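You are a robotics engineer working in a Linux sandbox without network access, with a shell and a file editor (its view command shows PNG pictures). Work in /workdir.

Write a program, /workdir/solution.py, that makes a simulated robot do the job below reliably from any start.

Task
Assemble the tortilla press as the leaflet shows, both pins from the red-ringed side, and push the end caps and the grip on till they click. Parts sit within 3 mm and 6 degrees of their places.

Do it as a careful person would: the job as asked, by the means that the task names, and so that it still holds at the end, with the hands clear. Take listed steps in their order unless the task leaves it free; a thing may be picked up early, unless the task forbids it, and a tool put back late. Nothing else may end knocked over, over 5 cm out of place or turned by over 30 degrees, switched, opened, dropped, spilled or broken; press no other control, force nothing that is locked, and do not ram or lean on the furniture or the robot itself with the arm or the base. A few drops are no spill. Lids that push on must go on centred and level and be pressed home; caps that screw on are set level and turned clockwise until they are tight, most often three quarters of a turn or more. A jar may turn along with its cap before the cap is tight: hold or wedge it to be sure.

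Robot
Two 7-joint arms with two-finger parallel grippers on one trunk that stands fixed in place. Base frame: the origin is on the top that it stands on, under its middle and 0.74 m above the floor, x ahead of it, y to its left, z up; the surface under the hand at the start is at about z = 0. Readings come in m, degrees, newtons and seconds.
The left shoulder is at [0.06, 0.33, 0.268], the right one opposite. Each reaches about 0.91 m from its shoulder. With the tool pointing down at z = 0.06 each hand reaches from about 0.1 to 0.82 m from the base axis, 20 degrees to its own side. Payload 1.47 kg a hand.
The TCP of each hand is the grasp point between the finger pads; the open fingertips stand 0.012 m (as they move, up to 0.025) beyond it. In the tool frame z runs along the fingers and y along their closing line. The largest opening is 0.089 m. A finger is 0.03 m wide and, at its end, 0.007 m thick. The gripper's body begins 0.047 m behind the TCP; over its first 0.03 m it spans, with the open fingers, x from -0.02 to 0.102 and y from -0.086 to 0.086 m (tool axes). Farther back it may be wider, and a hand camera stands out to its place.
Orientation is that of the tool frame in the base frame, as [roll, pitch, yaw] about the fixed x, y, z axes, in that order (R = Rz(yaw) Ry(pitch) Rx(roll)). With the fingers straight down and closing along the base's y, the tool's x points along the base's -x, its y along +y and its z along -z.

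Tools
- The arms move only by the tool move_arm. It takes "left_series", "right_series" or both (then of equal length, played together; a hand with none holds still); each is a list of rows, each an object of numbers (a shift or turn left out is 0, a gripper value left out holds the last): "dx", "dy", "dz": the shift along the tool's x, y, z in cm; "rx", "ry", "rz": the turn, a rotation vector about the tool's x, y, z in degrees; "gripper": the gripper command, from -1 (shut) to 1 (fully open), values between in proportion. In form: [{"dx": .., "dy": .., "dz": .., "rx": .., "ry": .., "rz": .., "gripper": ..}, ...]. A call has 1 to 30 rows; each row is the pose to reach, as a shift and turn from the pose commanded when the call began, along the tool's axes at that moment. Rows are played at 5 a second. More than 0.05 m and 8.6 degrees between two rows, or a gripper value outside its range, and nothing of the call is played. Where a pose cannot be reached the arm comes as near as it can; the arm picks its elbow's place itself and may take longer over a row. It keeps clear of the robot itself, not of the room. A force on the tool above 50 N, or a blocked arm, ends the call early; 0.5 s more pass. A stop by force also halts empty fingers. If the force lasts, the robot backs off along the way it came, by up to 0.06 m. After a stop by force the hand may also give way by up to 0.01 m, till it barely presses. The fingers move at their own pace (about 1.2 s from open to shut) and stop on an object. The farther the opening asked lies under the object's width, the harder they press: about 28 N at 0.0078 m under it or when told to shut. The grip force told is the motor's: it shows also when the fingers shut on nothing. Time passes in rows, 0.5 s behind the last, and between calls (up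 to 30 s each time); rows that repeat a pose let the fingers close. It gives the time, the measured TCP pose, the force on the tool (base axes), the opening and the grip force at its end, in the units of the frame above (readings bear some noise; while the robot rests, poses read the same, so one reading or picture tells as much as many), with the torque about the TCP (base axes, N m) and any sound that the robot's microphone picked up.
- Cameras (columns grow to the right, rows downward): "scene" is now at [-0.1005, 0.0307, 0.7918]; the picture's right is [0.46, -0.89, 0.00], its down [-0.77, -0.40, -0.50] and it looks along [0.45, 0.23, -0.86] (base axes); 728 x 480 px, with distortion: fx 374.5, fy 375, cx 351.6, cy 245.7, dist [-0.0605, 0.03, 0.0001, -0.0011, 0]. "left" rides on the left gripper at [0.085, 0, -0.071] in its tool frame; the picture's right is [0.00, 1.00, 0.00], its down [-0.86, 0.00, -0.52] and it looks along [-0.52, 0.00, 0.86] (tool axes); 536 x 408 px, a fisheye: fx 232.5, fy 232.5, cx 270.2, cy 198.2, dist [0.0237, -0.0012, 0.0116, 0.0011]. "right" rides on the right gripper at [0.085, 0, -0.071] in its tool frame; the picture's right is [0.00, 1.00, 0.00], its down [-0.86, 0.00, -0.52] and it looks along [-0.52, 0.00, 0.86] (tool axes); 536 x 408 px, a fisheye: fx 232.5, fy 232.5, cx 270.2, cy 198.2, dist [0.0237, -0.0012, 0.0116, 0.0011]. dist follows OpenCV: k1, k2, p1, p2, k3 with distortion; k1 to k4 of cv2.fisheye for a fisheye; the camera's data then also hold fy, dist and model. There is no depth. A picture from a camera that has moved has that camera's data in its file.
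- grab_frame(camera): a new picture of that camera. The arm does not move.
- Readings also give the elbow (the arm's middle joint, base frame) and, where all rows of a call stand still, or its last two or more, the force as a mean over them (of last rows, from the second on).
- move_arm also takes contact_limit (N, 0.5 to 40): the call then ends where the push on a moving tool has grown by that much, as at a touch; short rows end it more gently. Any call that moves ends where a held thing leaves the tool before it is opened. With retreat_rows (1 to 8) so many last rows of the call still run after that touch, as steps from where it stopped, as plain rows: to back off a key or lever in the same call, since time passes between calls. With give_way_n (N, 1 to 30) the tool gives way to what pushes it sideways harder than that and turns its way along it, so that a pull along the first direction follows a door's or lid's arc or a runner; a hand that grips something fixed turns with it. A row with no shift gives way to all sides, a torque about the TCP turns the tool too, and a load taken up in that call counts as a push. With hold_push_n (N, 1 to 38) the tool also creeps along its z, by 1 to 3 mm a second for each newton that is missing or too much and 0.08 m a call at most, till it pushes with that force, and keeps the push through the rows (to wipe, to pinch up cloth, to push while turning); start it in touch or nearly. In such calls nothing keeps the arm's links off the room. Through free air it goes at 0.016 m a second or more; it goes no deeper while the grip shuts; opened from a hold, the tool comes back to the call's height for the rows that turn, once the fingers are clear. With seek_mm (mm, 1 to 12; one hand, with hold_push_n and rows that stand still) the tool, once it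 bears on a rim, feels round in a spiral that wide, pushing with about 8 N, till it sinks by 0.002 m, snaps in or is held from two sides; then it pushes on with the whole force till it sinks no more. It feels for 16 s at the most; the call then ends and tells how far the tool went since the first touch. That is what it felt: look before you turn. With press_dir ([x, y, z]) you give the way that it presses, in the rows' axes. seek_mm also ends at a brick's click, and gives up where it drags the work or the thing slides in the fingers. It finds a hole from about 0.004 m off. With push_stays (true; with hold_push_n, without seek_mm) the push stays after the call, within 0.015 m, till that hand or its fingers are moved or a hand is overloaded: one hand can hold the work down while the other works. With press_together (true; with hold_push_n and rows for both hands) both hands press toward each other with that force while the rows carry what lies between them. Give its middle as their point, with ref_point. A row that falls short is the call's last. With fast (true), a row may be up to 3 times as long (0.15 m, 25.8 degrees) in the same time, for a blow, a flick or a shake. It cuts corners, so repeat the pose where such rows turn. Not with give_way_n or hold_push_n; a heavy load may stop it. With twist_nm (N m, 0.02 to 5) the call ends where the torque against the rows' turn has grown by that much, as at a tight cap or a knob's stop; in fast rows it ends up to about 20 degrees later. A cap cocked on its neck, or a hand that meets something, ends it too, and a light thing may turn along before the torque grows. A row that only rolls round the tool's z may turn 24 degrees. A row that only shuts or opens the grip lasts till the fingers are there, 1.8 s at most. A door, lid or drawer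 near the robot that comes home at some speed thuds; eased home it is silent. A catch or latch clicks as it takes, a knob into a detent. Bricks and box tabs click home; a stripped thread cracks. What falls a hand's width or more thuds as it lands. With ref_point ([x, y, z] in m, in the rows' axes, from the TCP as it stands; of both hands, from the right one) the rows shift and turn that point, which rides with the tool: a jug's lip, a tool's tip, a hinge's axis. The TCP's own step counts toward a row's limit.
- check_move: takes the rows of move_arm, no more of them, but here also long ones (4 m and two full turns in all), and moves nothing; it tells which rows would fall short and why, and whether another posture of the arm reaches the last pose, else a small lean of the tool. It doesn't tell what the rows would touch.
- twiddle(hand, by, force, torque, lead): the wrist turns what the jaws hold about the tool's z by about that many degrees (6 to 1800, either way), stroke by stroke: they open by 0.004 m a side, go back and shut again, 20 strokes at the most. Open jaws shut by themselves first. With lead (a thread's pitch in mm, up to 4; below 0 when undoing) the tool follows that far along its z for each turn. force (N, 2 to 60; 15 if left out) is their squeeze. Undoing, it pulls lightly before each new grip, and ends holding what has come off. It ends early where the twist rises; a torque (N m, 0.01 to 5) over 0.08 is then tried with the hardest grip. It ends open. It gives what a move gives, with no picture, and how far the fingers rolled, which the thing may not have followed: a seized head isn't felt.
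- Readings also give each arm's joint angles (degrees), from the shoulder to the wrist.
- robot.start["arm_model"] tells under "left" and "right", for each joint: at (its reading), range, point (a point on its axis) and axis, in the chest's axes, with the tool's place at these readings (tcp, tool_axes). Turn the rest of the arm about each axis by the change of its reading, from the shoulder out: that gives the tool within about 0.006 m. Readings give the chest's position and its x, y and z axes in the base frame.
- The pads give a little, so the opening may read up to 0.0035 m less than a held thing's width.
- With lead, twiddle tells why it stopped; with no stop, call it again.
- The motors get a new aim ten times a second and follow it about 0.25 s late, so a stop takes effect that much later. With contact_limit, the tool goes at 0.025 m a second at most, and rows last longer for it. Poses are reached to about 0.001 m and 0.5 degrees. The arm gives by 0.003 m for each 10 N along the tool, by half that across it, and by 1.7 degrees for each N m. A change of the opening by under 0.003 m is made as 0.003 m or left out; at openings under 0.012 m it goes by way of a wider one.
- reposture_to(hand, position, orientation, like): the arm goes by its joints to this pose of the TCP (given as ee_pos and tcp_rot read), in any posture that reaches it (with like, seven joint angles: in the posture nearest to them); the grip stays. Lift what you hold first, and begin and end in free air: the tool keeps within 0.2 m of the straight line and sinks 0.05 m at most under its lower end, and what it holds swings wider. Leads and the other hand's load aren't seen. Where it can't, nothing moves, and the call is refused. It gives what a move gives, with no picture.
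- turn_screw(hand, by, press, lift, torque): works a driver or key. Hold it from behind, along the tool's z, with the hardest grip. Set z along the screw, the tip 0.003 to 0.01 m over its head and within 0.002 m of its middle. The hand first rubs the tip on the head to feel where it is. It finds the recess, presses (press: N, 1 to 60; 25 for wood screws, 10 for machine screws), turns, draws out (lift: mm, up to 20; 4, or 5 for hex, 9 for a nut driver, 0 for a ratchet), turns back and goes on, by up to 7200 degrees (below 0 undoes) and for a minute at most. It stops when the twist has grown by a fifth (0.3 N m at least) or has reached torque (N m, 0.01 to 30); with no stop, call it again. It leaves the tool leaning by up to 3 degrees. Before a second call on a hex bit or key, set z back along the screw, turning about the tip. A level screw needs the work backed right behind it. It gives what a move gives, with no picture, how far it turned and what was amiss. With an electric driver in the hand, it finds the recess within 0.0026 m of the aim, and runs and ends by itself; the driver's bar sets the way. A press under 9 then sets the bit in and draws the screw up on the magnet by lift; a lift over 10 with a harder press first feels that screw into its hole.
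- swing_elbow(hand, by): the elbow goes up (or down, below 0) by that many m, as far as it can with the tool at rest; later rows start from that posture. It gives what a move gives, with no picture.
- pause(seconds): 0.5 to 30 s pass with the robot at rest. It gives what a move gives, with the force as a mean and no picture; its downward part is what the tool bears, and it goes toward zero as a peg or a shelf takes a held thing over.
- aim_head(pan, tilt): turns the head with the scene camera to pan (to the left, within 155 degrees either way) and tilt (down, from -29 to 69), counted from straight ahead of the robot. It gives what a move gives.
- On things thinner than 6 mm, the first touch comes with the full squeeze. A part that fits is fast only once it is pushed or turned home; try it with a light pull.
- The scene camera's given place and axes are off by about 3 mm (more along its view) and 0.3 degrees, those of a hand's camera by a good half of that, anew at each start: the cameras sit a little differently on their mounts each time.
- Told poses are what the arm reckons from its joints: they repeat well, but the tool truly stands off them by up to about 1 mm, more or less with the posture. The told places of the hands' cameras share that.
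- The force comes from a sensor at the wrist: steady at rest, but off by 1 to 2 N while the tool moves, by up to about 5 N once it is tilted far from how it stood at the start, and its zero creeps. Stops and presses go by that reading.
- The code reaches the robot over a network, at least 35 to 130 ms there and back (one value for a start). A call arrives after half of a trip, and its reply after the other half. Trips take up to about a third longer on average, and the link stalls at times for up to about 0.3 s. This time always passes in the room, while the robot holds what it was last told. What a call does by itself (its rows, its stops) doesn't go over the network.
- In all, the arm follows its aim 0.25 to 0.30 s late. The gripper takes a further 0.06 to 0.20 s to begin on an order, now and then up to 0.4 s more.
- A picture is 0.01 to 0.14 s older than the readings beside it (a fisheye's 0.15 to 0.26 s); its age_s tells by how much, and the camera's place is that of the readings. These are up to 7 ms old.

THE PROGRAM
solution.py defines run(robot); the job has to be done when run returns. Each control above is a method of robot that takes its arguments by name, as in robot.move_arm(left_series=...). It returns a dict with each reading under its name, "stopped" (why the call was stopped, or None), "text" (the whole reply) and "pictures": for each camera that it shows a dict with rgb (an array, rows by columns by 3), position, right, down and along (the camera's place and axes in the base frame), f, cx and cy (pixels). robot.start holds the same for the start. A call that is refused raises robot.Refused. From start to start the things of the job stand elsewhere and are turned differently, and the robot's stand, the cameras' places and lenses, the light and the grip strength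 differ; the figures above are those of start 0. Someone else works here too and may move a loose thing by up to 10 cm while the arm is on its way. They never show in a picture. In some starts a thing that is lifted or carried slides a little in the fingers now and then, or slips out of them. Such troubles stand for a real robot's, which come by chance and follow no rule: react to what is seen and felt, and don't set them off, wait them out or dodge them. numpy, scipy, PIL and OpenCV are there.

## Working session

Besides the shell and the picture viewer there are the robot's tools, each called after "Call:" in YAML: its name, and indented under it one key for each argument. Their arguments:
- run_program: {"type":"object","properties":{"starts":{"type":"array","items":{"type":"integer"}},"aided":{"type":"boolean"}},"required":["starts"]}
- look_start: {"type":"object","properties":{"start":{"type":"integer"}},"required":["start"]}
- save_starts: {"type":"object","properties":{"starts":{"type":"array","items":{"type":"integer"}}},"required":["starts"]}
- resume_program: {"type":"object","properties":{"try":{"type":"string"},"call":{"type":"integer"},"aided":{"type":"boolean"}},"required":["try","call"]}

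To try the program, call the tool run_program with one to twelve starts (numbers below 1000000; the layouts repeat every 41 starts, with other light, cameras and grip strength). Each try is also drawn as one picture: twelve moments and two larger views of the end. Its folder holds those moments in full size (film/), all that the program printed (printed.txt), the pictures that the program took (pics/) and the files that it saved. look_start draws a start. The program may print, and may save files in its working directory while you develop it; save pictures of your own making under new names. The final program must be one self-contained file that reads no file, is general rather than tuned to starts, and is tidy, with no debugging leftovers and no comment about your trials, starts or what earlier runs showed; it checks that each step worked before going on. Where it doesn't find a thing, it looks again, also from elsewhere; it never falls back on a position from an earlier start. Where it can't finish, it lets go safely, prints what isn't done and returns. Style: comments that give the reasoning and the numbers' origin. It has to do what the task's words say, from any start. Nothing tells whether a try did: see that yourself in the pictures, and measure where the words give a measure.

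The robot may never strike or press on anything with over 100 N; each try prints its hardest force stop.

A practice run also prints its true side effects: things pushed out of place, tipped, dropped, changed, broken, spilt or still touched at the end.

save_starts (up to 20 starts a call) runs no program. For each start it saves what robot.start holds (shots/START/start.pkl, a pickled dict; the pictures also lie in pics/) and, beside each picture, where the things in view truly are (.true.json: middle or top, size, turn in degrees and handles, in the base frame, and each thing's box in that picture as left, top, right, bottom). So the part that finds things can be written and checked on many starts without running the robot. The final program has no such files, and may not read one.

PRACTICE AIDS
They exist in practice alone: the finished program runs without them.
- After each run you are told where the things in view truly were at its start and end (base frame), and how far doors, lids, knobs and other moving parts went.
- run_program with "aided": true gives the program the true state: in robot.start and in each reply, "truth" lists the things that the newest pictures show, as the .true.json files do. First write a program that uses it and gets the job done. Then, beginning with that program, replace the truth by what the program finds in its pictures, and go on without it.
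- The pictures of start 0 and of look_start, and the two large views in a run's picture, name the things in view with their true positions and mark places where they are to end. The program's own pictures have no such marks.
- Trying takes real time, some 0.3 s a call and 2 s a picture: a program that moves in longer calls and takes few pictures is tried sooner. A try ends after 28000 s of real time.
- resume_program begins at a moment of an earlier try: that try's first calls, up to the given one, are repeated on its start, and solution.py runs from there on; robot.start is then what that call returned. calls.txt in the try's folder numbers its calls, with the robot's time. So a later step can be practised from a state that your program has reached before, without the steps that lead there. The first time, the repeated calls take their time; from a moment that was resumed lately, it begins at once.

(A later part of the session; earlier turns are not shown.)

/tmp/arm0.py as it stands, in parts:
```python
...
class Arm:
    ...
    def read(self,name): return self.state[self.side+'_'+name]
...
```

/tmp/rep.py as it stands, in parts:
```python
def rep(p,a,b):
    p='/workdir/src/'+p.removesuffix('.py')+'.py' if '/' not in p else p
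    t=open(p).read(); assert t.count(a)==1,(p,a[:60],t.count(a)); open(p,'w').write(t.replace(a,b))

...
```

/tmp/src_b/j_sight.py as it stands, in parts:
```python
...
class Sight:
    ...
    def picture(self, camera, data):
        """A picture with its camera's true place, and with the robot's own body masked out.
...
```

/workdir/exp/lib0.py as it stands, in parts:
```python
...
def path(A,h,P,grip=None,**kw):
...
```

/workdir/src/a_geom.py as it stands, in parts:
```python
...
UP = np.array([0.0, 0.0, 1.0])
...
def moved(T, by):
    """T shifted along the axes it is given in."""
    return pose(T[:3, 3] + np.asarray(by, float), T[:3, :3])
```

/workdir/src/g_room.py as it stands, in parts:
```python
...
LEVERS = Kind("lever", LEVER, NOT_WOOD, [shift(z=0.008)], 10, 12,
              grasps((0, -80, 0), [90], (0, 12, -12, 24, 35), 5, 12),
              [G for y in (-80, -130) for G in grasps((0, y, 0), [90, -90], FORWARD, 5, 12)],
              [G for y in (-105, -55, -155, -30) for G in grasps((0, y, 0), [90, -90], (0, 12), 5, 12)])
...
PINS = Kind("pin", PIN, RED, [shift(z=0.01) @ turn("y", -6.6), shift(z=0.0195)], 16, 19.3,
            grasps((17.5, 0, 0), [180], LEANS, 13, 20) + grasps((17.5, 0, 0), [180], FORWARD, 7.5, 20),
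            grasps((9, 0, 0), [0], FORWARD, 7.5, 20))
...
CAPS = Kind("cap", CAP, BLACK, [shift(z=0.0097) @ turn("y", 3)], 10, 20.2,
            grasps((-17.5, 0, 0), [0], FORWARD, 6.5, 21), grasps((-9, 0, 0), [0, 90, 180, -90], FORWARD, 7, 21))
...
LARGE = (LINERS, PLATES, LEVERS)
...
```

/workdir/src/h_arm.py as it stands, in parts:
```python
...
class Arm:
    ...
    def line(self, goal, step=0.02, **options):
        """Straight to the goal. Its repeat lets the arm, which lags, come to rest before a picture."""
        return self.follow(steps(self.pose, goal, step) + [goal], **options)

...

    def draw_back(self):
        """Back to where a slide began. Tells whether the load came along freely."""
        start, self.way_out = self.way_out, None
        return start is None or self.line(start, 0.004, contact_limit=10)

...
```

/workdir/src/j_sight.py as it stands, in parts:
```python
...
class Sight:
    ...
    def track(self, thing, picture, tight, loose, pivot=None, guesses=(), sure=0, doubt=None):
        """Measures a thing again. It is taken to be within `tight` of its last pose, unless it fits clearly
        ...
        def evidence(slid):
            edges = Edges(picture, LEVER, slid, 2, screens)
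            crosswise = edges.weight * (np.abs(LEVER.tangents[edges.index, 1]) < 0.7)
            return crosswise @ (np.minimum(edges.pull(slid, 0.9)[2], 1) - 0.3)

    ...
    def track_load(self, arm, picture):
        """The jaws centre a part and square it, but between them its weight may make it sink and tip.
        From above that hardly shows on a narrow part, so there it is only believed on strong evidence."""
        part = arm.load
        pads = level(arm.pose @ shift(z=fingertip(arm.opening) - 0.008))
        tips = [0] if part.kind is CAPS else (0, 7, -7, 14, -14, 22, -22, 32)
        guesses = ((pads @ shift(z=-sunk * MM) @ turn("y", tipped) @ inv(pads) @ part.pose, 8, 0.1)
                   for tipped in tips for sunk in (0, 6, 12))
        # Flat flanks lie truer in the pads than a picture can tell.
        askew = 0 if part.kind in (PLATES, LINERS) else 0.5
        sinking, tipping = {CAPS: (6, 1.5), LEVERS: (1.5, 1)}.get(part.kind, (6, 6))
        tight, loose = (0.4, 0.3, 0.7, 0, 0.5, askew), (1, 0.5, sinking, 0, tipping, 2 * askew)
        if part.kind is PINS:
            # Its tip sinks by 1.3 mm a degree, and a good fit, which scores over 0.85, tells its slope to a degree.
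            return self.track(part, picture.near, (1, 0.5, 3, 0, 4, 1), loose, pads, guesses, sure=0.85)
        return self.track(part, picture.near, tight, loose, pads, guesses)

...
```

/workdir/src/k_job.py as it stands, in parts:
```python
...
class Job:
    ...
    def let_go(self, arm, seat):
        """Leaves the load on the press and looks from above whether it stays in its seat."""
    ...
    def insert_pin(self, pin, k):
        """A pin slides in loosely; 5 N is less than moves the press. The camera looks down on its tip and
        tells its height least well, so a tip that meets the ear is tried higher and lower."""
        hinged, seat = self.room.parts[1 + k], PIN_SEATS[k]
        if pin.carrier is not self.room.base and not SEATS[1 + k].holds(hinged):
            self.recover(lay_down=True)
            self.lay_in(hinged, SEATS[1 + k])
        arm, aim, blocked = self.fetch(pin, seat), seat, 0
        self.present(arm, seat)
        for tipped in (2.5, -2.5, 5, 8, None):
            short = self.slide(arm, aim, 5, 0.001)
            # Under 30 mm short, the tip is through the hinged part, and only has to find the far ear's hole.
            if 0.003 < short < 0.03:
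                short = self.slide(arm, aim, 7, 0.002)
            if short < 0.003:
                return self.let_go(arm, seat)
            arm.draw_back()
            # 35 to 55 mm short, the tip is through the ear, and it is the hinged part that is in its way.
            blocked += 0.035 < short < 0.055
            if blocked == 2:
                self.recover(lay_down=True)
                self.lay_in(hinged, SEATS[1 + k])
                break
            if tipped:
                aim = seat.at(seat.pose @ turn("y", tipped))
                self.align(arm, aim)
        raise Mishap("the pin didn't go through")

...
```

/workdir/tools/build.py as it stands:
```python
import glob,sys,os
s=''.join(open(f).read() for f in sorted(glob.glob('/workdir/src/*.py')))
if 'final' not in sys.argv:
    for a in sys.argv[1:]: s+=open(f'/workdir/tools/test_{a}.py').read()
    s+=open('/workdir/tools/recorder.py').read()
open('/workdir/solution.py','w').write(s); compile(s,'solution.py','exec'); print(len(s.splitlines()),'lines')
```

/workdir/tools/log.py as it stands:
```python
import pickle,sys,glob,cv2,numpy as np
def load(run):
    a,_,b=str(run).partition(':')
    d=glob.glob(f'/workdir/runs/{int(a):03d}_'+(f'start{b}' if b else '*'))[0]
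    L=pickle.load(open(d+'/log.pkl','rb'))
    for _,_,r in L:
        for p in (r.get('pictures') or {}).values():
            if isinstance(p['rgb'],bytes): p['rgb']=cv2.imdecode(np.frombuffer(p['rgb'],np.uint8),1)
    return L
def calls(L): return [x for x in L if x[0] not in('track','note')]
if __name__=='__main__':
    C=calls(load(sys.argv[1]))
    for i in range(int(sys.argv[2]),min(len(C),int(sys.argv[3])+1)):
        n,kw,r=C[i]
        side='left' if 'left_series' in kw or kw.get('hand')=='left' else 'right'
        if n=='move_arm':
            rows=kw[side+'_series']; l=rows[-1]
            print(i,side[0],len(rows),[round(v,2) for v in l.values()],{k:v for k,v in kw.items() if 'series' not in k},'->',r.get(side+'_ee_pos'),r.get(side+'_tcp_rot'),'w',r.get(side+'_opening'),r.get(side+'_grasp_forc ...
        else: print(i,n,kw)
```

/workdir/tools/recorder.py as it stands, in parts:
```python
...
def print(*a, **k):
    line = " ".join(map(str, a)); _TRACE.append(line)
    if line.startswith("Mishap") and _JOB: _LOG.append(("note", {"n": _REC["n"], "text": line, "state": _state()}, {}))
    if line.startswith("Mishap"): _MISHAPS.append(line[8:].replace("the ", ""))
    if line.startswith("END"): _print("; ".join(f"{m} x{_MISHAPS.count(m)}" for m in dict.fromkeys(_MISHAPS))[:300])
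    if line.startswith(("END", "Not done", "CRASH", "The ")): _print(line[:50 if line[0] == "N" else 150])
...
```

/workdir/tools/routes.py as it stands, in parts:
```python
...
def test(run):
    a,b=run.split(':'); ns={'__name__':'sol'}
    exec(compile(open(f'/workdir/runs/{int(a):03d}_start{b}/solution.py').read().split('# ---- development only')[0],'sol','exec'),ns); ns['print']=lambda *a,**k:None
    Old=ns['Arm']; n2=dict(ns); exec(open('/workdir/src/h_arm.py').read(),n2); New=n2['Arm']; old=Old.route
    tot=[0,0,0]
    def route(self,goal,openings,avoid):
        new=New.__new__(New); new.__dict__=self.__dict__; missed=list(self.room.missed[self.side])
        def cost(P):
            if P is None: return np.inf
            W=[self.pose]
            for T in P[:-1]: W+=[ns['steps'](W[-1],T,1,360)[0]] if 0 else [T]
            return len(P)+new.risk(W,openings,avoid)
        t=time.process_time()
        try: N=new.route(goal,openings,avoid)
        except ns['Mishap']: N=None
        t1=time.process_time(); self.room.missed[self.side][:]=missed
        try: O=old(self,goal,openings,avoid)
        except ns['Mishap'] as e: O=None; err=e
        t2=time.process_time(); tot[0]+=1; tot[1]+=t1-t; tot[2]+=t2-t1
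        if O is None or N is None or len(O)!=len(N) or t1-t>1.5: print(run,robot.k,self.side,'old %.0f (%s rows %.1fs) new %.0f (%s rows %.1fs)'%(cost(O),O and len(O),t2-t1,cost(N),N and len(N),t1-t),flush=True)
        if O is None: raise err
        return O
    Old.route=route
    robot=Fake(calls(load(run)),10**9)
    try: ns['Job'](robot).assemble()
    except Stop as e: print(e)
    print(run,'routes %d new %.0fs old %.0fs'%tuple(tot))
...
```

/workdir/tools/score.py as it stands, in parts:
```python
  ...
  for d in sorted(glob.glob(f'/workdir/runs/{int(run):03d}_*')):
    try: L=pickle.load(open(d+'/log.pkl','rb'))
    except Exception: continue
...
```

View /tmp/show.png

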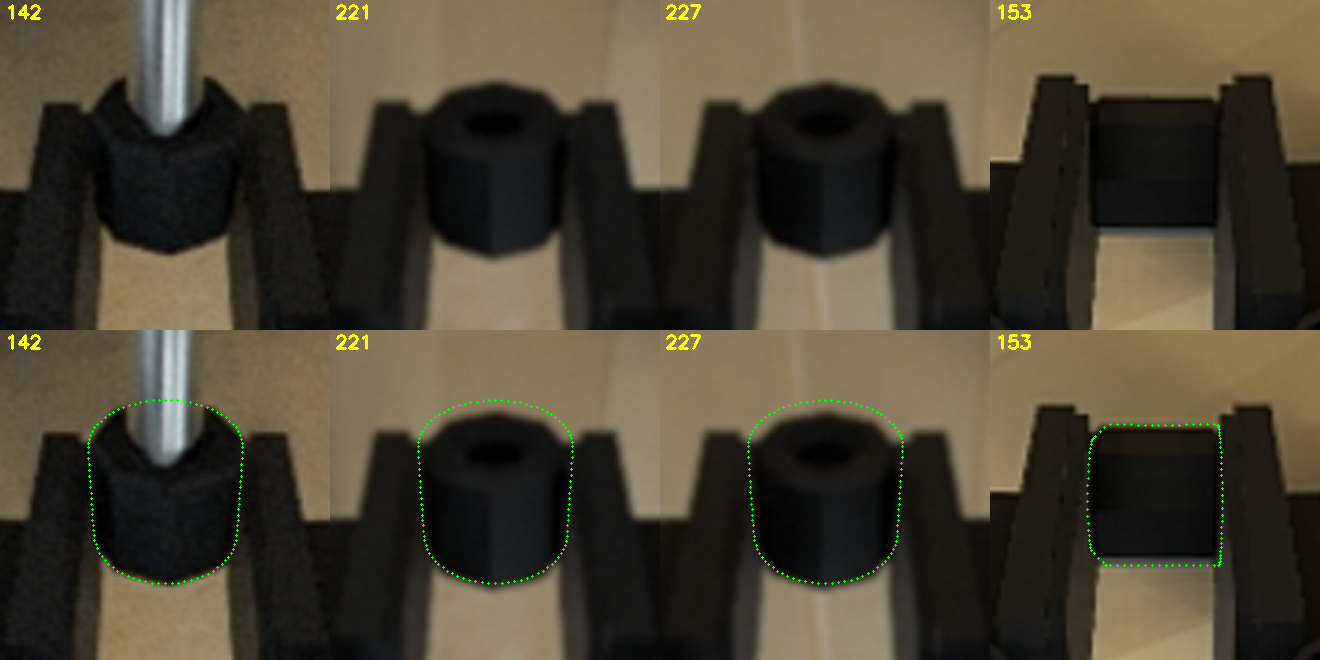

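```bash
cd /workdir && cat > /tmp/edit.py <<'EOF'
exec(open('/workdir/tools/rep.py').read())
rep('src/j_sight.py','''        """The jaws centre a part and square it, but between them its weight may make it sink and tip.
        From above that hardly shows on a narrow part, so there it is only believed on strong evidence."""''',
'''        """The jaws centre a part and square it, but between them its weight may make it tip, and a heavy one
        sink. From above that hardly shows on a narrow part, so there it is only believed on strong evidence."""''')
rep('src/j_sight.py','''for tipped in tips for sunk in (0, 6, 12))''','''for tipped in tips for sunk in ((0, 6, 12) if part.kind in LARGE else [0]))''')
rep('src/j_sight.py','''        sinking, tipping = {CAPS: (6, 1.5), LEVERS: (1.5, 1)}.get(part.kind, (6, 6))
        tight, loose = (0.4, 0.3, 0.7, 0, 0.5, askew), (1, 0.5, sinking, 0, tipping, 2 * askew)
        if part.kind is PINS:
            # Its tip sinks by 1.3 mm a degree, and a good fit, which scores over 0.85, tells its slope to a degree.
            return self.track(part, picture.near, (1, 0.5, 3, 0, 4, 1), loose, pads, guesses, sure=0.85)
''','''        sinking, tipping = {CAPS: (6, 1.5), LEVERS: (1.5, 1), PINS: (1.5, 6)}.get(part.kind, (6, 6))
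        tight, loose = (0.4, 0.3, 0.7, 0, 0.5, askew), (1, 0.5, sinking, 0, tipping, 2 * askew)
        if part.kind is PINS:
            # Its tip sinks by 1.3 mm a degree, and a good fit, which scores over 0.85, tells its slope to a degree.
            return self.track(part, picture.near, (1, 0.5, 1.5, 0, 4, 1), loose, pads, guesses, sure=0.85)
''')
rep('src/k_job.py','''            if short < 0.003:
                return self.let_go(arm, seat)
            arm.draw_back()
            # 35 to 55''','''            # From above, a pin that has ridden up onto the ears looks like one that is through them.
            if short < 0.003 and arm.caught():
                return self.let_go(arm, seat)
            arm.draw_back()
            # 35 to 55''')
rep('src/h_arm.py','''    def draw_back(self):''','''    def caught(self):
        """Whether the load is held down: a light pull upward meets resistance within 7 mm."""
        start = self.pose
        free = self.line(moved(start, 0.007 * UP), 0.001, contact_limit=3.5)
        self.line(start, 0.002)
        return not free

    def draw_back(self):''')
EOF
python3 /tmp/edit.py && python3 tools/build.py && grep -n "def steps" -A10 src/a_geom.py
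```

```text
2387 lines
110:def steps(A, B, length, angle=7.0):
111-    """Poses on the straight way from A to B, no farther apart than the length and the angle."""
112-    count = int(max(np.ceil(np.divide(gap(A, B), (length, angle))).max(), 1))
113-    return [blend(A, B, (k + 1) / count) for k in range(count)]
114-
115-
116-def moved(T, by):
117-    """T shifted along the axes it is given in."""
118-    return pose(T[:3, 3] + np.asarray(by, float), T[:3, :3])
```

Call:
run_program:
  starts: [241,251,252,253,254,255,256,257,258,259,260,261]
  aided: true

```text
start 241: the program ran to its end; ended at 398 s after 261 calls; force stops 0; side effects: none; picture: runs/036_start241/film.png
truly, at the start (base frame, m): tortilla press base middle [0.375, -0.276, 0.036], turned -90.0 degrees; press liner middle [0.405, -0.469, 0.011], turned -180.0 degrees; pressing plate middle [0.409, -0.062, 0.013], turned 96.0 degrees; press lever middle [0.293, 0.101, 0.008], turned -96.0 degrees; press pin middle [0.455, -0.62, 0.02], turned 6.0 degrees; press pin middle [0.514, -0.614, 0.02], turned -174.0 degrees; lever grip middle [0.502, 0.131, 0.011], turned -68.0 degrees; end cap middle [0.266, -0.613, 0.01], turned -73.0 degrees; end cap middle [0.219, -0.61, 0.01], turned -56.0 degrees; leaflet middle [0.65, -0.233, 0.133], turned -94.0 degrees; pin rest middle [0.484, -0.611, 0.011], turned -84.0 degrees
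truly, at the end (base frame, m): tortilla press base middle [0.41, -0.238, 0.036], turned -91.0 degrees; press liner middle [0.41, -0.254, 0.035], turned -91.0 degrees; pressing plate middle [0.39, -0.237, 0.041], turned -91.0 degrees; press lever middle [0.412, -0.238, 0.062], turned -91.0 degrees; press pin middle [0.526, -0.241, 0.062], turned -3.0 degrees; press pin middle [0.295, -0.237, 0.038], turned 179.0 degrees; lever grip middle [0.313, -0.237, 0.062], turned -91.0 degrees; end cap middle [0.296, -0.203, 0.038], turned 179.0 degrees; end cap middle [0.527, -0.207, 0.062], turned -165.0 degrees; pin rest middle [0.484, -0.611, 0.011], turned -85.0 degrees; leaflet middle [0.65, -0.233, 0.133], turned -94.0 degrees
truly, parts that move: stove front left knob turns from 180 (shut) to 0 (open) degrees: 180 at the start, 180 to 180 on the way, 180 at the end
base wasn't where it had been x1
END calls=261 t=397.7 cpu=38

start 251: the program ran to its end; ended at 408 s after 251 calls; force stops 0; side effects: none; picture: runs/036_start251/film.png
truly, at the start (base frame, m): tortilla press base middle [0.385, -0.253, 0.036], turned -91.0 degrees; press liner middle [0.406, -0.452, 0.011], turned -180.0 degrees; pressing plate middle [0.357, -0.057, 0.013], turned 90.0 degrees; press lever middle [0.336, 0.068, 0.008], turned -86.0 degrees; press pin middle [0.381, -0.653, 0.02], turned -22.0 degrees; press pin middle [0.435, -0.674, 0.02], turned 159.0 degrees; lever grip middle [0.498, 0.175, 0.011], turned -126.0 degrees; end cap middle [0.192, -0.489, 0.01], turned -80.0 degrees; end cap middle [0.242, -0.606, 0.01], turned -90.0 degrees; leaflet middle [0.639, -0.151, 0.133], turned -90.0 degrees; stove front left knob middle [0.186, -0.985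, 0.117], turned to 180.0 degrees (shut 180.0, open 0.0)
truly, at the end (base frame, m): tortilla press base middle [0.389, -0.253, 0.036], turned -90.0 degrees; press liner middle [0.389, -0.269, 0.035], turned -90.0 degrees; pressing plate middle [0.369, -0.253, 0.041], turned -90.0 degrees; press lever middle [0.391, -0.252, 0.062], turned -90.0 degrees; press pin middle [0.504, -0.255, 0.062], turned -2.0 degrees; press pin middle [0.274, -0.253, 0.038], turned 180.0 degrees; lever grip middle [0.292, -0.252, 0.062], turned -90.0 degrees; end cap middle [0.504, -0.221, 0.062], turned -166.0 degrees; end cap middle [0.274, -0.22, 0.038], turned 179.0 degrees; leaflet middle [0.639, -0.151, 0.133], turned -90.0 degrees; pin rest middle [0.41, -0.657, 0.011], turned -112.0 degrees
truly, parts that move: stove front left knob turns from 180 (shut) to 0 (open) degrees: 180 at the start, 180 to 180 on the way, 180 at the end

END calls=251 t=407.3 cpu=35

start 252: the program ran to its end; ended at 520 s after 307 calls; force stops 0; side effects: none; picture: runs/036_start252/film.png
truly, at the start (base frame, m): tortilla press base middle [0.276, -0.256, 0.036], turned -89.0 degrees; press liner middle [0.263, -0.457, 0.011], turned 175.0 degrees; pressing plate middle [0.208, -0.042, 0.013], turned 180.0 degrees; press lever middle [0.302, 0.101, 0.008], turned -93.0 degrees; press pin middle [0.318, -0.599, 0.02], turned -5.0 degrees; press pin middle [0.377, -0.604, 0.02], turned 175.0 degrees; lever grip middle [0.396, 0.185, 0.011], turned -64.0 degrees; end cap middle [0.235, -0.576, 0.01], turned -85.0 degrees; end cap middle [0.088, -0.576, 0.01], turned -122.0 degrees; stove front left knob middle [0.086, -0.985, 0.117], turned to 180.0 degrees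 (shut 180.0, open 0.0); leaflet middle [0.553, -0.217, 0.133], turned -96.0 degrees; pin rest middle [0.348, -0.595, 0.011], turned -95.0 degrees
truly, at the end (base frame, m): tortilla press base middle [0.316, -0.096, 0.036], turned -89.0 degrees; press liner middle [0.316, -0.113, 0.035], turned -88.0 degrees; pressing plate middle [0.296, -0.097, 0.041], turned -89.0 degrees; press lever middle [0.318, -0.096, 0.062], turned -89.0 degrees; press pin middle [0.201, -0.099, 0.038], turned 1.0 degrees; press pin middle [0.431, -0.095, 0.062], turned -177.0 degrees; lever grip middle [0.219, -0.098, 0.062], turned -89.0 degrees; end cap middle [0.2, -0.065, 0.038], turned -179.0 degrees; end cap middle [0.431, -0.061, 0.062], turned -167.0 degrees; leaflet middle [0.553, -0.217, 0.133], turned -96.0 degrees; pin rest middle [0.349, -0.595, 0.011], turned -95.0 degrees
truly, parts that move: stove front left knob turns from 180 (shut) to 0 (open) degrees: 180 at the start, 180 to 180 on the way, 180 at the end

END calls=307 t=519.7 cpu=45

start 253: the program ran to its end; ended at 446 s after 266 calls; force stops 0; side effects: none; picture: runs/036_start253/film.png
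truly, at the start (base frame, m): tortilla press base middle [0.296, 0.242, 0.036], turned -92.0 degrees; press liner middle [0.26, 0.046, 0.011], turned -179.0 degrees; pressing plate middle [0.346, 0.467, 0.013], turned -101.0 degrees; press lever middle [0.339, 0.609, 0.008], turned -94.0 degrees; press pin middle [0.326, -0.123, 0.02], turned -23.0 degrees; press pin middle [0.38, -0.146, 0.02], turned 157.0 degrees; lever grip middle [0.164, 0.553, 0.011], turned -103.0 degrees; end cap middle [0.11, -0.022, 0.01], turned -53.0 degrees; end cap middle [0.198, -0.13, 0.01], turned -54.0 degrees; pin rest middle [0.356, -0.128, 0.011], turned -113.0 degrees; leaflet middle [0.584, 0.25, 0.133], turned -90.0 degrees
truly, at the end (base frame, m): tortilla press base middle [0.304, 0.128, 0.036], turned -80.0 degrees; press liner middle [0.306, 0.112, 0.035], turned -79.0 degrees; pressing plate middle [0.283, 0.125, 0.041], turned -79.0 degrees; press lever middle [0.304, 0.127, 0.062], turned -79.0 degrees; press pin middle [0.191, 0.105, 0.039], turned 10.0 degrees; press pin middle [0.417, 0.148, 0.062], turned -167.0 degrees; lever grip middle [0.207, 0.109, 0.062], turned -79.0 degrees; end cap middle [0.41, 0.181, 0.062], turned 5.0 degrees; end cap middle [0.185, 0.138, 0.039], turned 4.0 degrees; pin rest middle [0.356, -0.129, 0.011], turned -114.0 degrees; leaflet middle [0.584, 0.25, 0.133], turned -90.0 degrees
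truly, parts that move: stove front left knob turns from 180 (shut) to 0 (open) degrees: 180 at the start, 180 to 180 on the way, 180 at the end

END calls=266 t=446.2 cpu=43

start 254: the program ran to its end; ended at 413 s after 254 calls; force stops 0; side effects: none; picture: runs/036_start254/film.png
truly, at the start (base frame, m): tortilla press base middle [0.404, -0.164, 0.036], turned -94.0 degrees; press liner middle [0.325, -0.366, 0.011], turned 177.0 degrees; pressing plate middle [0.431, 0.057, 0.013], turned -79.0 degrees; press lever middle [0.306, 0.213, 0.008], turned -97.0 degrees; press pin middle [0.465, -0.552, 0.02], turned 8.0 degrees; press pin middle [0.523, -0.544, 0.02], turned -172.0 degrees; lever grip middle [0.398, 0.275, 0.011], turned -67.0 degrees; end cap middle [0.185, -0.436, 0.01], turned -72.0 degrees; end cap middle [0.38, -0.568, 0.01], turned -110.0 degrees; stove front left knob middle [0.186, -0.885, 0.117], turned to 180.0 degrees (shut 180.0, open 0.0); leaflet middle [0.67, -0.129, 0.133], turned -88.0 degrees; pin rest middle [0.493, -0.541, 0.011], turned -82.0 degrees
truly, at the end (base frame, m): tortilla press base middle [0.407, -0.164, 0.036], turned -94.0 degrees; press liner middle [0.406, -0.179, 0.035], turned -94.0 degrees; pressing plate middle [0.387, -0.163, 0.041], turned -94.0 degrees; press lever middle [0.409, -0.164, 0.062], turned -94.0 degrees; press pin middle [0.522, -0.173, 0.061], turned -4.0 degrees; press pin middle [0.292, -0.157, 0.038], turned 176.0 degrees; lever grip middle [0.31, -0.157, 0.062], turned -94.0 degrees; end cap middle [0.524, -0.14, 0.061], turned 176.0 degrees; end cap middle [0.295, -0.123, 0.038], turned 176.0 degrees; leaflet middle [0.67, -0.129, 0.133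], turned -88.0 degrees; pin rest middle [0.493, -0.541, 0.011], turned -82.0 degrees
truly, parts that move: stove front left knob turns from 180 (shut) to 0 (open) degrees: 180 at the start, 180 to 180 on the way, 180 at the end

END calls=254 t=412.5 cpu=34

start 255: the program ran to its end; ended at 495 s after 294 calls; force stops 0; side effects: none; picture: runs/036_start255/film.png
truly, at the start (base frame, m): tortilla press base middle [0.278, -0.253, 0.036], turned -84.0 degrees; press liner middle [0.324, -0.471, 0.011], turned -180.0 degrees; pressing plate middle [0.189, -0.036, 0.013], turned -90.0 degrees; press lever middle [0.275, 0.12, 0.008], turned -93.0 degrees; press pin middle [0.399, -0.649, 0.02], turned 22.0 degrees; press pin middle [0.453, -0.627, 0.02], turned -158.0 degrees; lever grip middle [0.251, 0.183, 0.011], turned -59.0 degrees; end cap middle [0.173, -0.602, 0.01], turned -69.0 degrees; end cap middle [0.238, -0.659, 0.01], turned -103.0 degrees; leaflet middle [0.549, -0.241, 0.133], turned -94.0 degrees; stove front left knob middle [0.086, -0.985, 0.117], turned to 180.0 degrees (shut 180.0, open 0.0)
truly, at the end (base frame, m): tortilla press base middle [0.318, -0.096, 0.036], turned -97.0 degrees; press liner middle [0.316, -0.114, 0.035], turned -96.0 degrees; pressing plate middle [0.298, -0.094, 0.041], turned -97.0 degrees; press lever middle [0.319, -0.097, 0.062], turned -97.0 degrees; press pin middle [0.204, -0.085, 0.039], turned -7.0 degrees; press pin middle [0.432, -0.111, 0.062], turned 175.0 degrees; lever grip middle [0.221, -0.085, 0.062], turned -97.0 degrees; end cap middle [0.436, -0.078, 0.062], turned 176.0 degrees; end cap middle [0.208, -0.051, 0.039], turned 173.0 degrees; leaflet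 middle [0.549, -0.241, 0.133], turned -94.0 degrees; pin rest middle [0.423, -0.632, 0.011], turned -68.0 degrees
truly, parts that move: stove front left knob turns from 180 (shut) to 0 (open) degrees: 180 at the start, 180 to 180 on the way, 180 at the end

END calls=294 t=495.4 cpu=47

start 256: the program ran to its end; ended at 552 s after 320 calls; force stops 0; side effects: none; picture: runs/036_start256/film.png
truly, at the start (base frame, m): tortilla press base middle [0.315, 0.247, 0.036], turned -89.0 degrees; press liner middle [0.327, 0.042, 0.011], turned 179.0 degrees; pressing plate middle [0.257, 0.474, 0.013], turned -91.0 degrees; press lever middle [0.332, 0.608, 0.008], turned -83.0 degrees; press pin middle [0.414, -0.124, 0.02], turned 1.0 degrees; press pin middle [0.472, -0.123, 0.02], turned -179.0 degrees; lever grip middle [0.366, 0.694, 0.011], turned -111.0 degrees; end cap middle [0.136, 0.06, 0.01], turned -108.0 degrees; end cap middle [0.285, -0.187, 0.01], turned -124.0 degrees; leaflet middle [0.573, 0.249, 0.133], turned -92.0 degrees; pin rest middle [0.443, -0.117, 0.011], turned -89.0 degrees
truly, at the end (base frame, m): tortilla press base middle [0.281, 0.209, 0.036], turned -59.0 degrees; press liner middle [0.289, 0.195, 0.035], turned -59.0 degrees; pressing plate middle [0.263, 0.199, 0.041], turned -60.0 degrees; press lever middle [0.281, 0.209, 0.062], turned -59.0 degrees; press pin middle [0.182, 0.15, 0.039], turned 31.0 degrees; press pin middle [0.38, 0.266, 0.062], turned -147.0 degrees; lever grip middle [0.196, 0.158, 0.062], turned -59.0 degrees; end cap middle [0.165, 0.179, 0.039], turned 31.0 degrees; end cap middle [0.363, 0.295, 0.062], turned -139.0 degrees; pin rest middle [0.442, -0.117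, 0.011], turned -89.0 degrees; leaflet middle [0.573, 0.249, 0.133], turned -92.0 degrees
truly, parts that move: stove front left knob turns from 180 (shut) to 0 (open) degrees: 180 at the start, 180 to 180 on the way, 180 at the end
plate slipped out of fingers x1
END calls=320 t=551.5 cpu=64

start 257: the program ran to its end; ended at 611 s after 377 calls; force stops 0; side effects: none; picture: runs/036_start257/film.png
truly, at the start (base frame, m): tortilla press base middle [0.285, 0.25, 0.036], turned -90.0 degrees; press liner middle [0.303, 0.054, 0.011], turned 174.0 degrees; pressing plate middle [0.323, 0.455, 0.013], turned 89.0 degrees; press lever middle [0.222, 0.586, 0.008], turned -84.0 degrees; press pin middle [0.388, -0.133, 0.02], turned -3.0 degrees; press pin middle [0.447, -0.136, 0.02], turned 177.0 degrees; lever grip middle [0.197, 0.661, 0.011], turned -95.0 degrees; end cap middle [0.21, -0.09, 0.01], turned -64.0 degrees; end cap middle [0.114, -0.063, 0.01], turned -69.0 degrees; pin rest middle [0.418, -0.128, 0.011], turned -93.0 degrees; leaflet middle [0.556, 0.321, 0.133], turned -94.0 degrees
truly, at the end (base frame, m): tortilla press base middle [0.285, 0.138, 0.036], turned -80.0 degrees; press liner middle [0.287, 0.123, 0.035], turned -79.0 degrees; pressing plate middle [0.264, 0.134, 0.041], turned -80.0 degrees; press lever middle [0.286, 0.138, 0.062], turned -80.0 degrees; press pin middle [0.171, 0.116, 0.039], turned 10.0 degrees; press pin middle [0.398, 0.156, 0.061], turned -170.0 degrees; lever grip middle [0.189, 0.121, 0.062], turned -80.0 degrees; end cap middle [0.392, 0.19, 0.062], turned -170.0 degrees; end cap middle [0.166, 0.149, 0.039], turned 10.0 degrees; pin rest middle [0.418, -0.128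, 0.011], turned -93.0 degrees; leaflet middle [0.556, 0.321, 0.133], turned -94.0 degrees
truly, parts that move: stove front left knob turns from 180 (shut) to 0 (open) degrees: 180 at the start, 180 to 180 on the way, 180 at the end

END calls=377 t=610.5 cpu=49

start 258: the program ran to its end; ended at 496 s after 301 calls; force stops 0; side effects: none; picture: runs/036_start258/film.png
truly, at the start (base frame, m): tortilla press base middle [0.31, -0.214, 0.036], turned -91.0 degrees; press liner middle [0.326, -0.413, 0.011], turned -178.0 degrees; pressing plate middle [0.208, 0.007, 0.013], turned 180.0 degrees; press lever middle [0.448, 0.115, 0.008], turned -104.0 degrees; press pin middle [0.329, -0.596, 0.02], turned -25.0 degrees; press pin middle [0.383, -0.62, 0.02], turned 156.0 degrees; lever grip middle [0.215, 0.174, 0.011], turned -87.0 degrees; end cap middle [0.131, -0.414, 0.01], turned -81.0 degrees; end cap middle [0.245, -0.538, 0.01], turned -75.0 degrees; stove front left knob middle [0.136, -0.935, 0.117], turned to 180.0 degrees (shut 180.0, open 0.0); leaflet middle [0.561, -0.291, 0.133], turned -93.0 degrees; pin rest middle [0.359, -0.602, 0.011], turned -114.0 degrees
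truly, at the end (base frame, m): tortilla press base middle [0.314, -0.181, 0.036], turned -119.0 degrees; press liner middle [0.305, -0.196, 0.035], turned -118.0 degrees; pressing plate middle [0.297, -0.171, 0.041], turned -119.0 degrees; press lever middle [0.316, -0.181, 0.062], turned -119.0 degrees; press pin middle [0.414, -0.237, 0.061], turned -29.0 degrees; press pin middle [0.213, -0.126, 0.038], turned 151.0 degrees; lever grip middle [0.229, -0.132, 0.062], turned -119.0 degrees; end cap middle [0.229, -0.097, 0.038], turned -29.0 degrees; end cap middle [0.431, -0.208, 0.062], turned 151.0 degrees; leaflet middle [0.561, -0.291, 0.133], turned -93.0 degrees
truly, parts that move: stove front left knob turns from 180 (shut) to 0 (open) degrees: 180 at the start, 180 to 180 on the way, 180 at the end

END calls=301 t=496.3 cpu=51

start 259: the program ran to its end; ended at 482 s after 299 calls; force stops 0; side effects: none; picture: runs/036_start259/film.png
truly, at the start (base frame, m): tortilla press base middle [0.265, 0.237, 0.036], turned -88.0 degrees; press liner middle [0.289, 0.04, 0.011], turned -180.0 degrees; pressing plate middle [0.269, 0.479, 0.013], turned -92.0 degrees; press lever middle [0.16, 0.608, 0.008], turned -93.0 degrees; press pin middle [0.35, -0.151, 0.02], turned 18.0 degrees; press pin middle [0.406, -0.133, 0.02], turned -162.0 degrees; lever grip middle [0.355, 0.61, 0.011], turned -98.0 degrees; end cap middle [0.196, -0.089, 0.01], turned -69.0 degrees; end cap middle [0.088, -0.088, 0.01], turned -123.0 degrees; leaflet middle [0.549, 0.261, 0.133], turned -93.0 degrees; pin rest middle [0.376, -0.136, 0.011], turned -72.0 degrees
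truly, at the end (base frame, m): tortilla press base middle [0.27, 0.162, 0.036], turned -60.0 degrees; press liner middle [0.277, 0.148, 0.035], turned -60.0 degrees; pressing plate middle [0.253, 0.151, 0.041], turned -60.0 degrees; press lever middle [0.271, 0.162, 0.062], turned -59.0 degrees; press pin middle [0.172, 0.102, 0.038], turned 30.0 degrees; press pin middle [0.37, 0.219, 0.062], turned -149.0 degrees; lever grip middle [0.186, 0.111, 0.062], turned -59.0 degrees; end cap middle [0.352, 0.248, 0.062], turned -148.0 degrees; end cap middle [0.154, 0.131, 0.038], turned -150.0 degrees; pin rest middle [0.375, -0.136, 0.011], turned -71.0 degrees; leaflet middle [0.549, 0.261, 0.133], turned -93.0 degrees
truly, parts that move: stove front left knob turns from 180 (shut) to 0 (open) degrees: 180 at the start, 180 to 180 on the way, 180 at the end

END calls=299 t=482.0 cpu=45

start 260: the program ran to its end; ended at 438 s after 279 calls; force stops 0; side effects: none; picture: runs/036_start260/film.png
truly, at the start (base frame, m): tortilla press base middle [0.315, -0.271, 0.036], turned -90.0 degrees; press liner middle [0.386, -0.465, 0.011], turned 178.0 degrees; pressing plate middle [0.211, -0.06, 0.013], turned -76.0 degrees; press lever middle [0.385, 0.106, 0.008], turned -97.0 degrees; press pin middle [0.437, -0.648, 0.02], turned 11.0 degrees; press pin middle [0.494, -0.636, 0.02], turned -169.0 degrees; lever grip middle [0.491, 0.168, 0.011], turned -105.0 degrees; end cap middle [0.189, -0.508, 0.01], turned -62.0 degrees; end cap middle [0.329, -0.595, 0.01], turned -125.0 degrees; stove front left knob middle [0.186, -0.985, 0.117], turned to 180.0 degrees (shut 180.0, open 0.0); pin rest middle [0.464, -0.636, 0.011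], turned -79.0 degrees; leaflet middle [0.641, -0.259, 0.133], turned -100.0 degrees
truly, at the end (base frame, m): tortilla press base middle [0.355, -0.122, 0.036], turned -86.0 degrees; press liner middle [0.355, -0.139, 0.035], turned -85.0 degrees; pressing plate middle [0.334, -0.124, 0.041], turned -86.0 degrees; press lever middle [0.357, -0.122, 0.062], turned -86.0 degrees; press pin middle [0.24, -0.131, 0.039], turned 4.0 degrees; press pin middle [0.47, -0.115, 0.062], turned -175.0 degrees; lever grip middle [0.258, -0.13, 0.062], turned -86.0 degrees; end cap middle [0.467, -0.082, 0.062], turned -170.0 degrees; end cap middle [0.237, -0.098, 0.039], turned -176.0 degrees; leaflet middle [0.641, -0.259, 0.133], turned -100.0 degrees
truly, parts that move: stove front left knob turns from 180 (shut) to 0 (open) degrees: 180 at the start, 180 to 180 on the way, 180 at the end

END calls=279 t=437.9 cpu=47

start 261: the program ran to its end; ended at 490 s after 298 calls; force stops 0; side effects: none; picture: runs/036_start261/film.png
truly, at the start (base frame, m): tortilla press base middle [0.391, -0.154, 0.036], turned -82.0 degrees; press liner middle [0.389, -0.36, 0.011], turned -180.0 degrees; pressing plate middle [0.439, 0.071, 0.013], turned 0.0 degrees; press lever middle [0.407, 0.217, 0.008], turned -94.0 degrees; press pin middle [0.5, -0.523, 0.02], turned -5.0 degrees; press pin middle [0.559, -0.528, 0.02], turned 175.0 degrees; lever grip middle [0.357, 0.298, 0.011], turned -65.0 degrees; end cap middle [0.259, -0.376, 0.01], turned -96.0 degrees; end cap middle [0.217, -0.52, 0.01], turned -95.0 degrees; leaflet middle [0.661, -0.228, 0.133], turned -86.0 degrees; pin rest middle [0.53, -0.519, 0.011], turned -95.0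 degrees
truly, at the end (base frame, m): tortilla press base middle [0.395, -0.153, 0.036], turned -82.0 degrees; press liner middle [0.398, -0.169, 0.035], turned -82.0 degrees; pressing plate middle [0.375, -0.156, 0.041], turned -82.0 degrees; press lever middle [0.397, -0.152, 0.062], turned -82.0 degrees; press pin middle [0.509, -0.138, 0.062], turned 5.0 degrees; press pin middle [0.281, -0.17, 0.039], turned -172.0 degrees; lever grip middle [0.299, -0.166, 0.062], turned -82.0 degrees; end cap middle [0.505, -0.105, 0.062], turned 5.0 degrees; end cap middle [0.277, -0.136, 0.039], turned -169.0 degrees; leaflet middle [0.661, -0.228, 0.133], turned -86.0 degrees; pin rest middle [0.53, -0.519, 0.011], turned -95.0 degrees
plate slipped out of fingers x1; plate isn't quite in its place x1
END calls=298 t=489.9 cpu=64
```

```bash
cd /workdir && export OMP_NUM_THREADS=1 OPENBLAS_NUM_THREADS=1 && python3 tools/score.py 36; python3 - <<'EOF'
import sys,glob,pickle; sys.path.insert(0,'/workdir/tools')
from log import *
for d in sorted(glob.glob('/workdir/runs/036_*')):
    C=calls(pickle.load(open(d+'/log.pkl','rb')))
    for n,(name,kw,r) in enumerate(C):
        if name=='move_arm' and kw.get('contact_limit')==3.5:
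            s='left' if 'left_series' in kw else 'right'; p=C[n-1][2]; q=C[n+1][2]
            b=lambda r:[x for x in r['truth'] if 'base' in x['name']]
            pin=lambda r:min((x for x in r['truth'] if x['name']=='press pin'),key=lambda x:np.linalg.norm(np.subtract(x['centre'],r[s+'_ee_pos'])))
            print(d[-3:],n,'rise %.1f'%(1000*(r[s+'_ee_pos'][2]-p[s+'_ee_pos'][2])),'F',p[s+'_wrist_force'],r[s+'_wrist_force'],q[s+'_wrist_force'],'dt %.1f'%(q['time_s']-p['time_s']),(r['stopped'] or '')[:70], b(p) and b(q) and np.round(1000*np.subtract(b(q)[0]['centre'],b(p)[0]['centre'])))
EOF
```

```text
036_241 liner(-0.5 0.3 0|0) plate(-0.7 -0.0 0|0) lever(-0.0 -0.0 0|0) grip(0.7 -0.0 0|0) pin -0 pin 0 cap -1 cap -1 
036_251 liner(-0.5 -0.0 0|0) plate(-0.0 -0.0 0|0) lever(-1.0 0.0 0|0) grip(-1.0 -0.0 0|0) pin 1 pin -1 cap 1 cap -1 
036_252 liner(0.5 -0.3 0|1) plate(0.7 -0.0 0|0) lever(0.0 -0.0 0|0) grip(0.3 -0.0 0|0) pin -0 pin 0 cap -1 cap -0 
036_253 liner(-0.4 -0.8 0|1) plate(-0.7 -1.2 0|1) lever(1.0 -2.2 0|1) grip(1.9 -1.8 0|1) pin 2 pin -1 cap -1 cap 2 
036_254 liner(-1.5 0.0 0|0) plate(0.4 -0.0 0|0) lever(-0.1 -0.0 0|0) grip(-0.2 -0.3 0|0) pin -0 pin 0 cap 0 cap -1 
036_255 liner(1.6 0.2 0|1) plate(0.5 -0.1 0|0) lever(0.9 -0.9 0|0) grip(0.9 -0.6 0|0) pin 2 pin -0 cap 0 cap 1 
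036_256 liner(-0.4 -0.4 0|0) plate(-0.7 -0.6 0|-1) lever(0.0 -2.0 0|0) grip(-0.1 -2.1 0|0) pin -1 pin 1 cap -2 cap 1 
036_257 liner(-1.4 -0.6 0|1) plate(0.3 -1.4 0|0) lever(0.2 -1.0 0|0) grip(0.1 -0.5 0|0) pin 1 pin 1 cap -0 cap 1 
036_258 liner(1.0 -0.6 0|1) plate(-0.5 0.3 0|0) lever(-1.0 -0.3 0|0) grip(-1.6 -1.1 0|0) pin -1 pin -0 cap 0 cap -1 
036_259 liner(-0.9 -0.9 0|0) plate(1.0 -0.2 0|0) lever(0.5 -1.1 0|1) grip(2.2 -1.2 0|1) pin 2 pin -0 cap -1 cap 1 
036_260 liner(0.5 -1.2 0|1) plate(0.5 -1.1 0|0) lever(0.1 -0.0 0|0) grip(1.2 -0.3 0|0) pin -0 pin 0 cap 0 cap 0 
036_261 liner(-0.2 0.7 0|0) plate(0.2 -0.2 0|0) lever(-0.7 0.1 0|0) grip(-0.5 0.1 0|0) pin 0 pin -0 cap 0 cap -1 
241 125 rise 0.2 F [-0.6, -2.9, -0.3] [-0.1, -1.5, -1.3] [-0.1, -1.8, -1.2] dt 2.2 stopped in row 3 (right hand): the force on the tool changed by as muc [0. 0. 0.]
241 191 rise 0.2 F [0.0, -2.6, 0.0] [0.6, -1.0, -0.1] [0.0, -2.9, 0.5] dt 2.2 stopped in row 3 (right hand): the force on the tool changed by as muc [0. 0. 0.]
251 100 rise 0.5 F [-1.3, -2.1, -0.5] [-1.1, -0.7, -1.6] [1.2, -5.4, -1.1] dt 2.3 stopped in row 3 (right hand): the force on the tool changed by as muc [0. 0. 0.]
251 170 rise 0.1 F [0.0, -3.9, 0.2] [0.3, -1.3, 0.1] [-1.1, -4.4, 0.5] dt 2.4 stopped in row 3 (right hand): the force on the tool changed by as muc [0. 0. 0.]
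252 149 rise 1.0 F [0.0, -0.7, -0.7] [0.0, 0.6, -1.5] [0.0, -0.6, -0.4] dt 2.3 stopped in row 3 (right hand): the force on the tool changed by as muc [0. 0. 0.]
252 223 rise 0.1 F [0.7, -2.3, -1.9] [0.1, -1.2, -0.8] [-1.4, -4.7, 0.1] dt 2.5 stopped in row 5 (right hand): the force on the tool changed by as muc [0. 0. 0.]
253 120 rise 0.7 F [0.2, -2.1, 0.5] [0.2, -0.9, -1.1] [1.4, -5.1, 0.7] dt 2.3 stopped in row 3 (right hand): the force on the tool changed by as muc [0. 0. 0.]
253 194 rise -0.2 F [-0.3, -1.1, -0.4] [-0.2, -0.8, -0.6] [1.5, -4.7, -1.7] dt 2.2 stopped in row 2 (left hand): the force on the tool changed by as much [0. 1. 0.]
254 103 rise 0.0 F [-1.1, -3.7, 0.3] [-2.2, -3.2, -0.2] [-0.5, -4.6, -1.3] dt 2.2 stopped in row 3 (right hand): the force on the tool changed by as muc [0. 0. 0.]
254 175 rise 0.1 F [-0.4, -2.7, -0.9] [0.3, -1.4, -0.6] [-0.1, -3.1, 0.1] dt 2.4 stopped in row 3 (right hand): the force on the tool changed by as muc [0. 0. 0.]
255 142 rise 0.6 F [-0.8, -0.2, 0.1] [0.1, -1.0, -0.8] [0.4, -3.5, 0.0] dt 2.3 stopped in row 4 (right hand): the force on the tool changed by as muc [0. 0. 0.]
255 215 rise 0.0 F [1.2, -4.5, 1.3] [1.0, -4.4, 1.0] [1.4, -5.9, -0.5] dt 2.4 stopped in row 4 (right hand): the force on the tool changed by as muc [0. 0. 0.]
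256 155 rise 0.4 F [1.9, -2.2, -2.0] [1.1, -1.8, -1.6] [1.8, -2.8, -0.4] dt 2.6 stopped in row 5 (right hand): the force on the tool changed by as muc [0. 0. 0.]
256 243 rise 0.0 F [0.3, 0.0, -0.2] [-0.1, 0.7, -0.5] [-0.3, 0.7, -0.4] dt 2.2 stopped in row 3 (left hand): the force on the tool changed by as much [0. 0. 0.]
257 159 rise 0.1 F [-0.4, -1.8, -1.3] [-0.8, -0.8, -1.0] [0.3, -5.0, 1.5] dt 2.2 stopped in row 4 (right hand): the force on the tool changed by as muc [0. 0. 0.]
257 206 rise 0.7 F [-0.3, -1.0, -0.1] [0.1, 0.0, -1.1] [0.1, -2.2, -1.1] dt 2.3 stopped in row 3 (right hand): the force on the tool changed by as muc [0. 0. 0.]
257 277 rise -0.2 F [1.9, -2.5, -0.9] [0.3, -0.6, -0.9] [0.6, -3.1, -0.6] dt 2.3 stopped in row 4 (left hand): the force on the tool changed by as much [0. 0. 0.]
258 139 rise -0.1 F [-1.5, -0.6, -1.9] [-1.0, -0.9, -1.1] [-2.1, -4.7, 0.6] dt 2.3 stopped in row 4 (right hand): the force on the tool changed by as muc [0. 0. 0.]
258 226 rise 0.3 F [-1.0, -1.1, -0.4] [-0.3, -0.3, -1.2] [-1.7, -2.4, -0.6] dt 2.4 stopped in row 4 (right hand): the force on the tool changed by as muc [0. 0. 0.]
259 143 rise 0.1 F [0.3, -0.7, 0.0] [0.1, 0.7, -0.8] [0.3, 0.6, -0.4] dt 2.2 stopped in row 3 (right hand): the force on the tool changed by as muc [0. 0. 0.]
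259 214 rise 0.2 F [-0.1, -3.5, 1.0] [0.7, -0.6, -1.4] [0.6, -3.5, -0.1] dt 2.6 stopped in row 5 (right hand): the force on the tool changed by as muc [0. 0. 0.]
260 134 rise -0.3 F [1.6, -3.6, -1.0] [-1.2, -0.9, -1.2] [0.5, -5.1, -0.4] dt 2.2 stopped in row 4 (right hand): the force on the tool changed by as muc [0. 0. 0.]
260 206 rise 0.1 F [-0.7, -3.3, 0.7] [0.3, -0.9, -0.4] [-0.7, -3.9, -1.1] dt 2.2 stopped in row 3 (right hand): the force on the tool changed by as muc [0. 0. 0.]
261 142 rise 0.0 F [0.4, -0.6, -0.5] [0.1, 0.0, -0.5] [0.0, -0.1, -0.5] dt 2.0 stopped in row 2 (right hand): the force on the tool changed by as muc [0. 0. 0.]
261 213 rise -0.1 F [1.9, -1.6, -3.3] [0.6, -0.9, -1.1] [0.6, -2.9, -0.2] dt 2.4 stopped in row 4 (right hand): the force on the tool changed by as muc [0. 0. 0.]
```

```bash
cd /workdir && awk '/^#1[5-9][0-9] |^#20[0-9] |#1[5-9][0-9] |#20[0-9] |seated|short/' runs/036_start257/trace.txt | cut -c1-150 | sed -n 3,62p
```

```text
   seated plate False (-2.3 -3.1 0.0 | 0.0 0.0 0.3)
   seated plate True (-0.1 0.5 0.0 | 0.0 0.0 -0.2)
   #154 track pin held True 0.98/0.98/0.98 n=60 d=(0.2 -0.1 -0.4 | -0.0 -0.2 0.4)
   #154 track base True 0.90/0.90/0.90 n=131 d=(0.2 0.2 0.0 | 0.0 0.0 0.0)
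   #155 t=257.8 r lim=5 F=[0.0, 0.8, -0.1] w=0.0195 
   #156 track pin held True 0.86/0.85/0.85 n=60 d=(0.2 0.0 -0.2 | -0.0 -0.1 0.1)
   #156 track base True 0.89/0.89/0.89 n=130 d=(0.2 0.2 0.0 | 0.0 0.0 -0.0)
   #157 t=259.4 r lim=5 F=[0.1, 0.6, -0.4] w=0.0195 
   #158 t=263.8 r lim=5 F=[-0.4, -1.8, -1.3] w=0.0195 
   short by -0.1
   #159 t=265.0 r lim=3.5 F=[-0.8, -0.8, -1.0] w=0.0195 TOUCH
   #163 track base True 0.85/0.86/0.84 n=247 d=(-0.3 -0.3 -0.1 | 0.0 0.0 0.1)
   #163 track pin True 0.89/0.89/0.88 n=29 d=(-0.8 0.1 0.0 | 0.0 0.0 0.1)
   seated pin True (-0.8 0.1 0.0 | 0.0 0.0 0.1)
   seated pin True (-0.8 0.1 0.0 | 0.0 0.0 0.1)
#163 t=269.1 pick cap left lean 12 at (117.4 -71.8 9.7 | 0.0 3.0 -69.4)
   #168 track cap True 0.99/0.99/0.99 n=40 d=(-0.2 0.8 -0.0 | -0.0 0.0 0.5)
   #169 t=281.3 l lim=6 F=[1.1, -0.7, 0.5] w=0.0347 
#172 t=284.9 present left
   #175 track cap held True 0.97/0.97/0.98 n=25 d=(-0.3 -0.0 0.5 | 0.0 -0.0 -0.0)
   #175 track base True 0.93/0.93/0.93 n=136 d=(0.1 0.6 0.0 | 0.0 0.0 -0.1)
   #176 t=292.8 l lim=5 F=[0.7, -0.8, 0.4] w=0.0208 
   #177 track cap held True 0.97/0.97/0.98 n=19 d=(-0.1 -0.0 -0.1 | -0.0 -0.0 -0.0)
   #177 track base True 0.93/0.93/0.93 n=114 d=(-0.2 -0.2 0.2 | 0.0 0.0 -0.1)
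   #178 t=294.3 l lim=5 F=[0.7, -0.5, 0.6] w=0.0208 
   #179 t=296.3 l lim=5 F=[1.3, 1.9, 1.1] w=0.0208 
   short by 0.6
   #180 track pin True 0.44/0.44/0.54/0.37/0.99 n=55 d=(9.1 0.5 -0.0 | 0.0 0.0 1.0)
   #181 t=298.6 l lim=10 F=[1.1, -1.0, 0.0] w=0.0208 
   #182 track pin True 0.96/0.96/0.96 n=35 d=(0.3 -0.5 -0.0 | 0.0 0.0 -0.1)
   seated pin False (8.7 0.2 -0.1 | 0.0 0.0 1.1)
#182 t=298.6 recover 
#183 t=300.4 lay left
   #186 track cap held True 0.99/0.98/1.00 n=25 d=(-0.1 -0.0 -0.0 | 0.0 -0.0 -0.0)
   #187 t=307.9 l lim=4 F=[1.2, -0.5, 0.8] w=0.0208 TOUCH
#189 t=310.6 pick pin right lean 0 at (173.2 83.8 38.7 | 0.0 0.0 -78.0)
   #194 track pin True 0.96/0.96/0.95 n=52 d=(-0.2 0.1 0.0 | 0.0 0.0 -0.6)
   #195 t=323.9 r lim=6 F=[-0.6, 0.8, -0.1] w=0.0333 
   #198 t=330.4 r lim=8 F=[-0.3, 1.1, 0.3] w=0.0195 
#199 t=331.8 present right
   #201 track pin held True 0.93/0.93/0.93 n=60 d=(0.6 0.1 -0.8 | 0.0 -0.2 -0.2)
   #201 track base True 0.90/0.91/0.91 n=135 d=(0.4 -0.1 -0.0 | 0.0 0.0 0.1)
   #202 t=336.6 r lim=5 F=[-0.2, 0.8, -0.1] w=0.0192 
   #203 track pin held True 0.83/0.83/0.83/0.83/0.42 n=42 d=(0.3 -0.0 -0.4 | -0.0 0.1 0.0)
   #203 track base True 0.89/0.89/0.89 n=129 d=(-0.3 0.1 -0.0 | 0.0 0.0 -0.0)
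   #204 t=338.2 r lim=5 F=[-0.4, 0.4, 0.1] w=0.0192 
   #205 t=342.6 r lim=5 F=[-0.3, -1.0, -0.1] w=0.0192 
   short by -0.1
   #206 t=343.9 r lim=3.5 F=[0.1, 0.0, -1.1] w=0.0192 TOUCH
   seated pin True (-1.2 0.2 0.0 | 0.0 0.0 -0.1)
   short by 0.9
   seated cap True (0.1 0.1 0.0 | 0.0 0.0 0.0)
   seated lever True (-0.5 1.1 0.0 | 0.0 0.0 0.0)
   seated lever True (-0.5 1.1 0.0 | 0.0 0.0 0.0)
   short by 0.3
   seated pin True (-1.3 0.4 0.0 | 0.0 0.0 -0.3)
   seated pin True (-1.3 0.4 0.0 | 0.0 0.0 -0.3)
   short by 0.7
   seated cap True (0.4 0.0 0.0 | 0.0 0.0 0.0)
   short by 45.2
```

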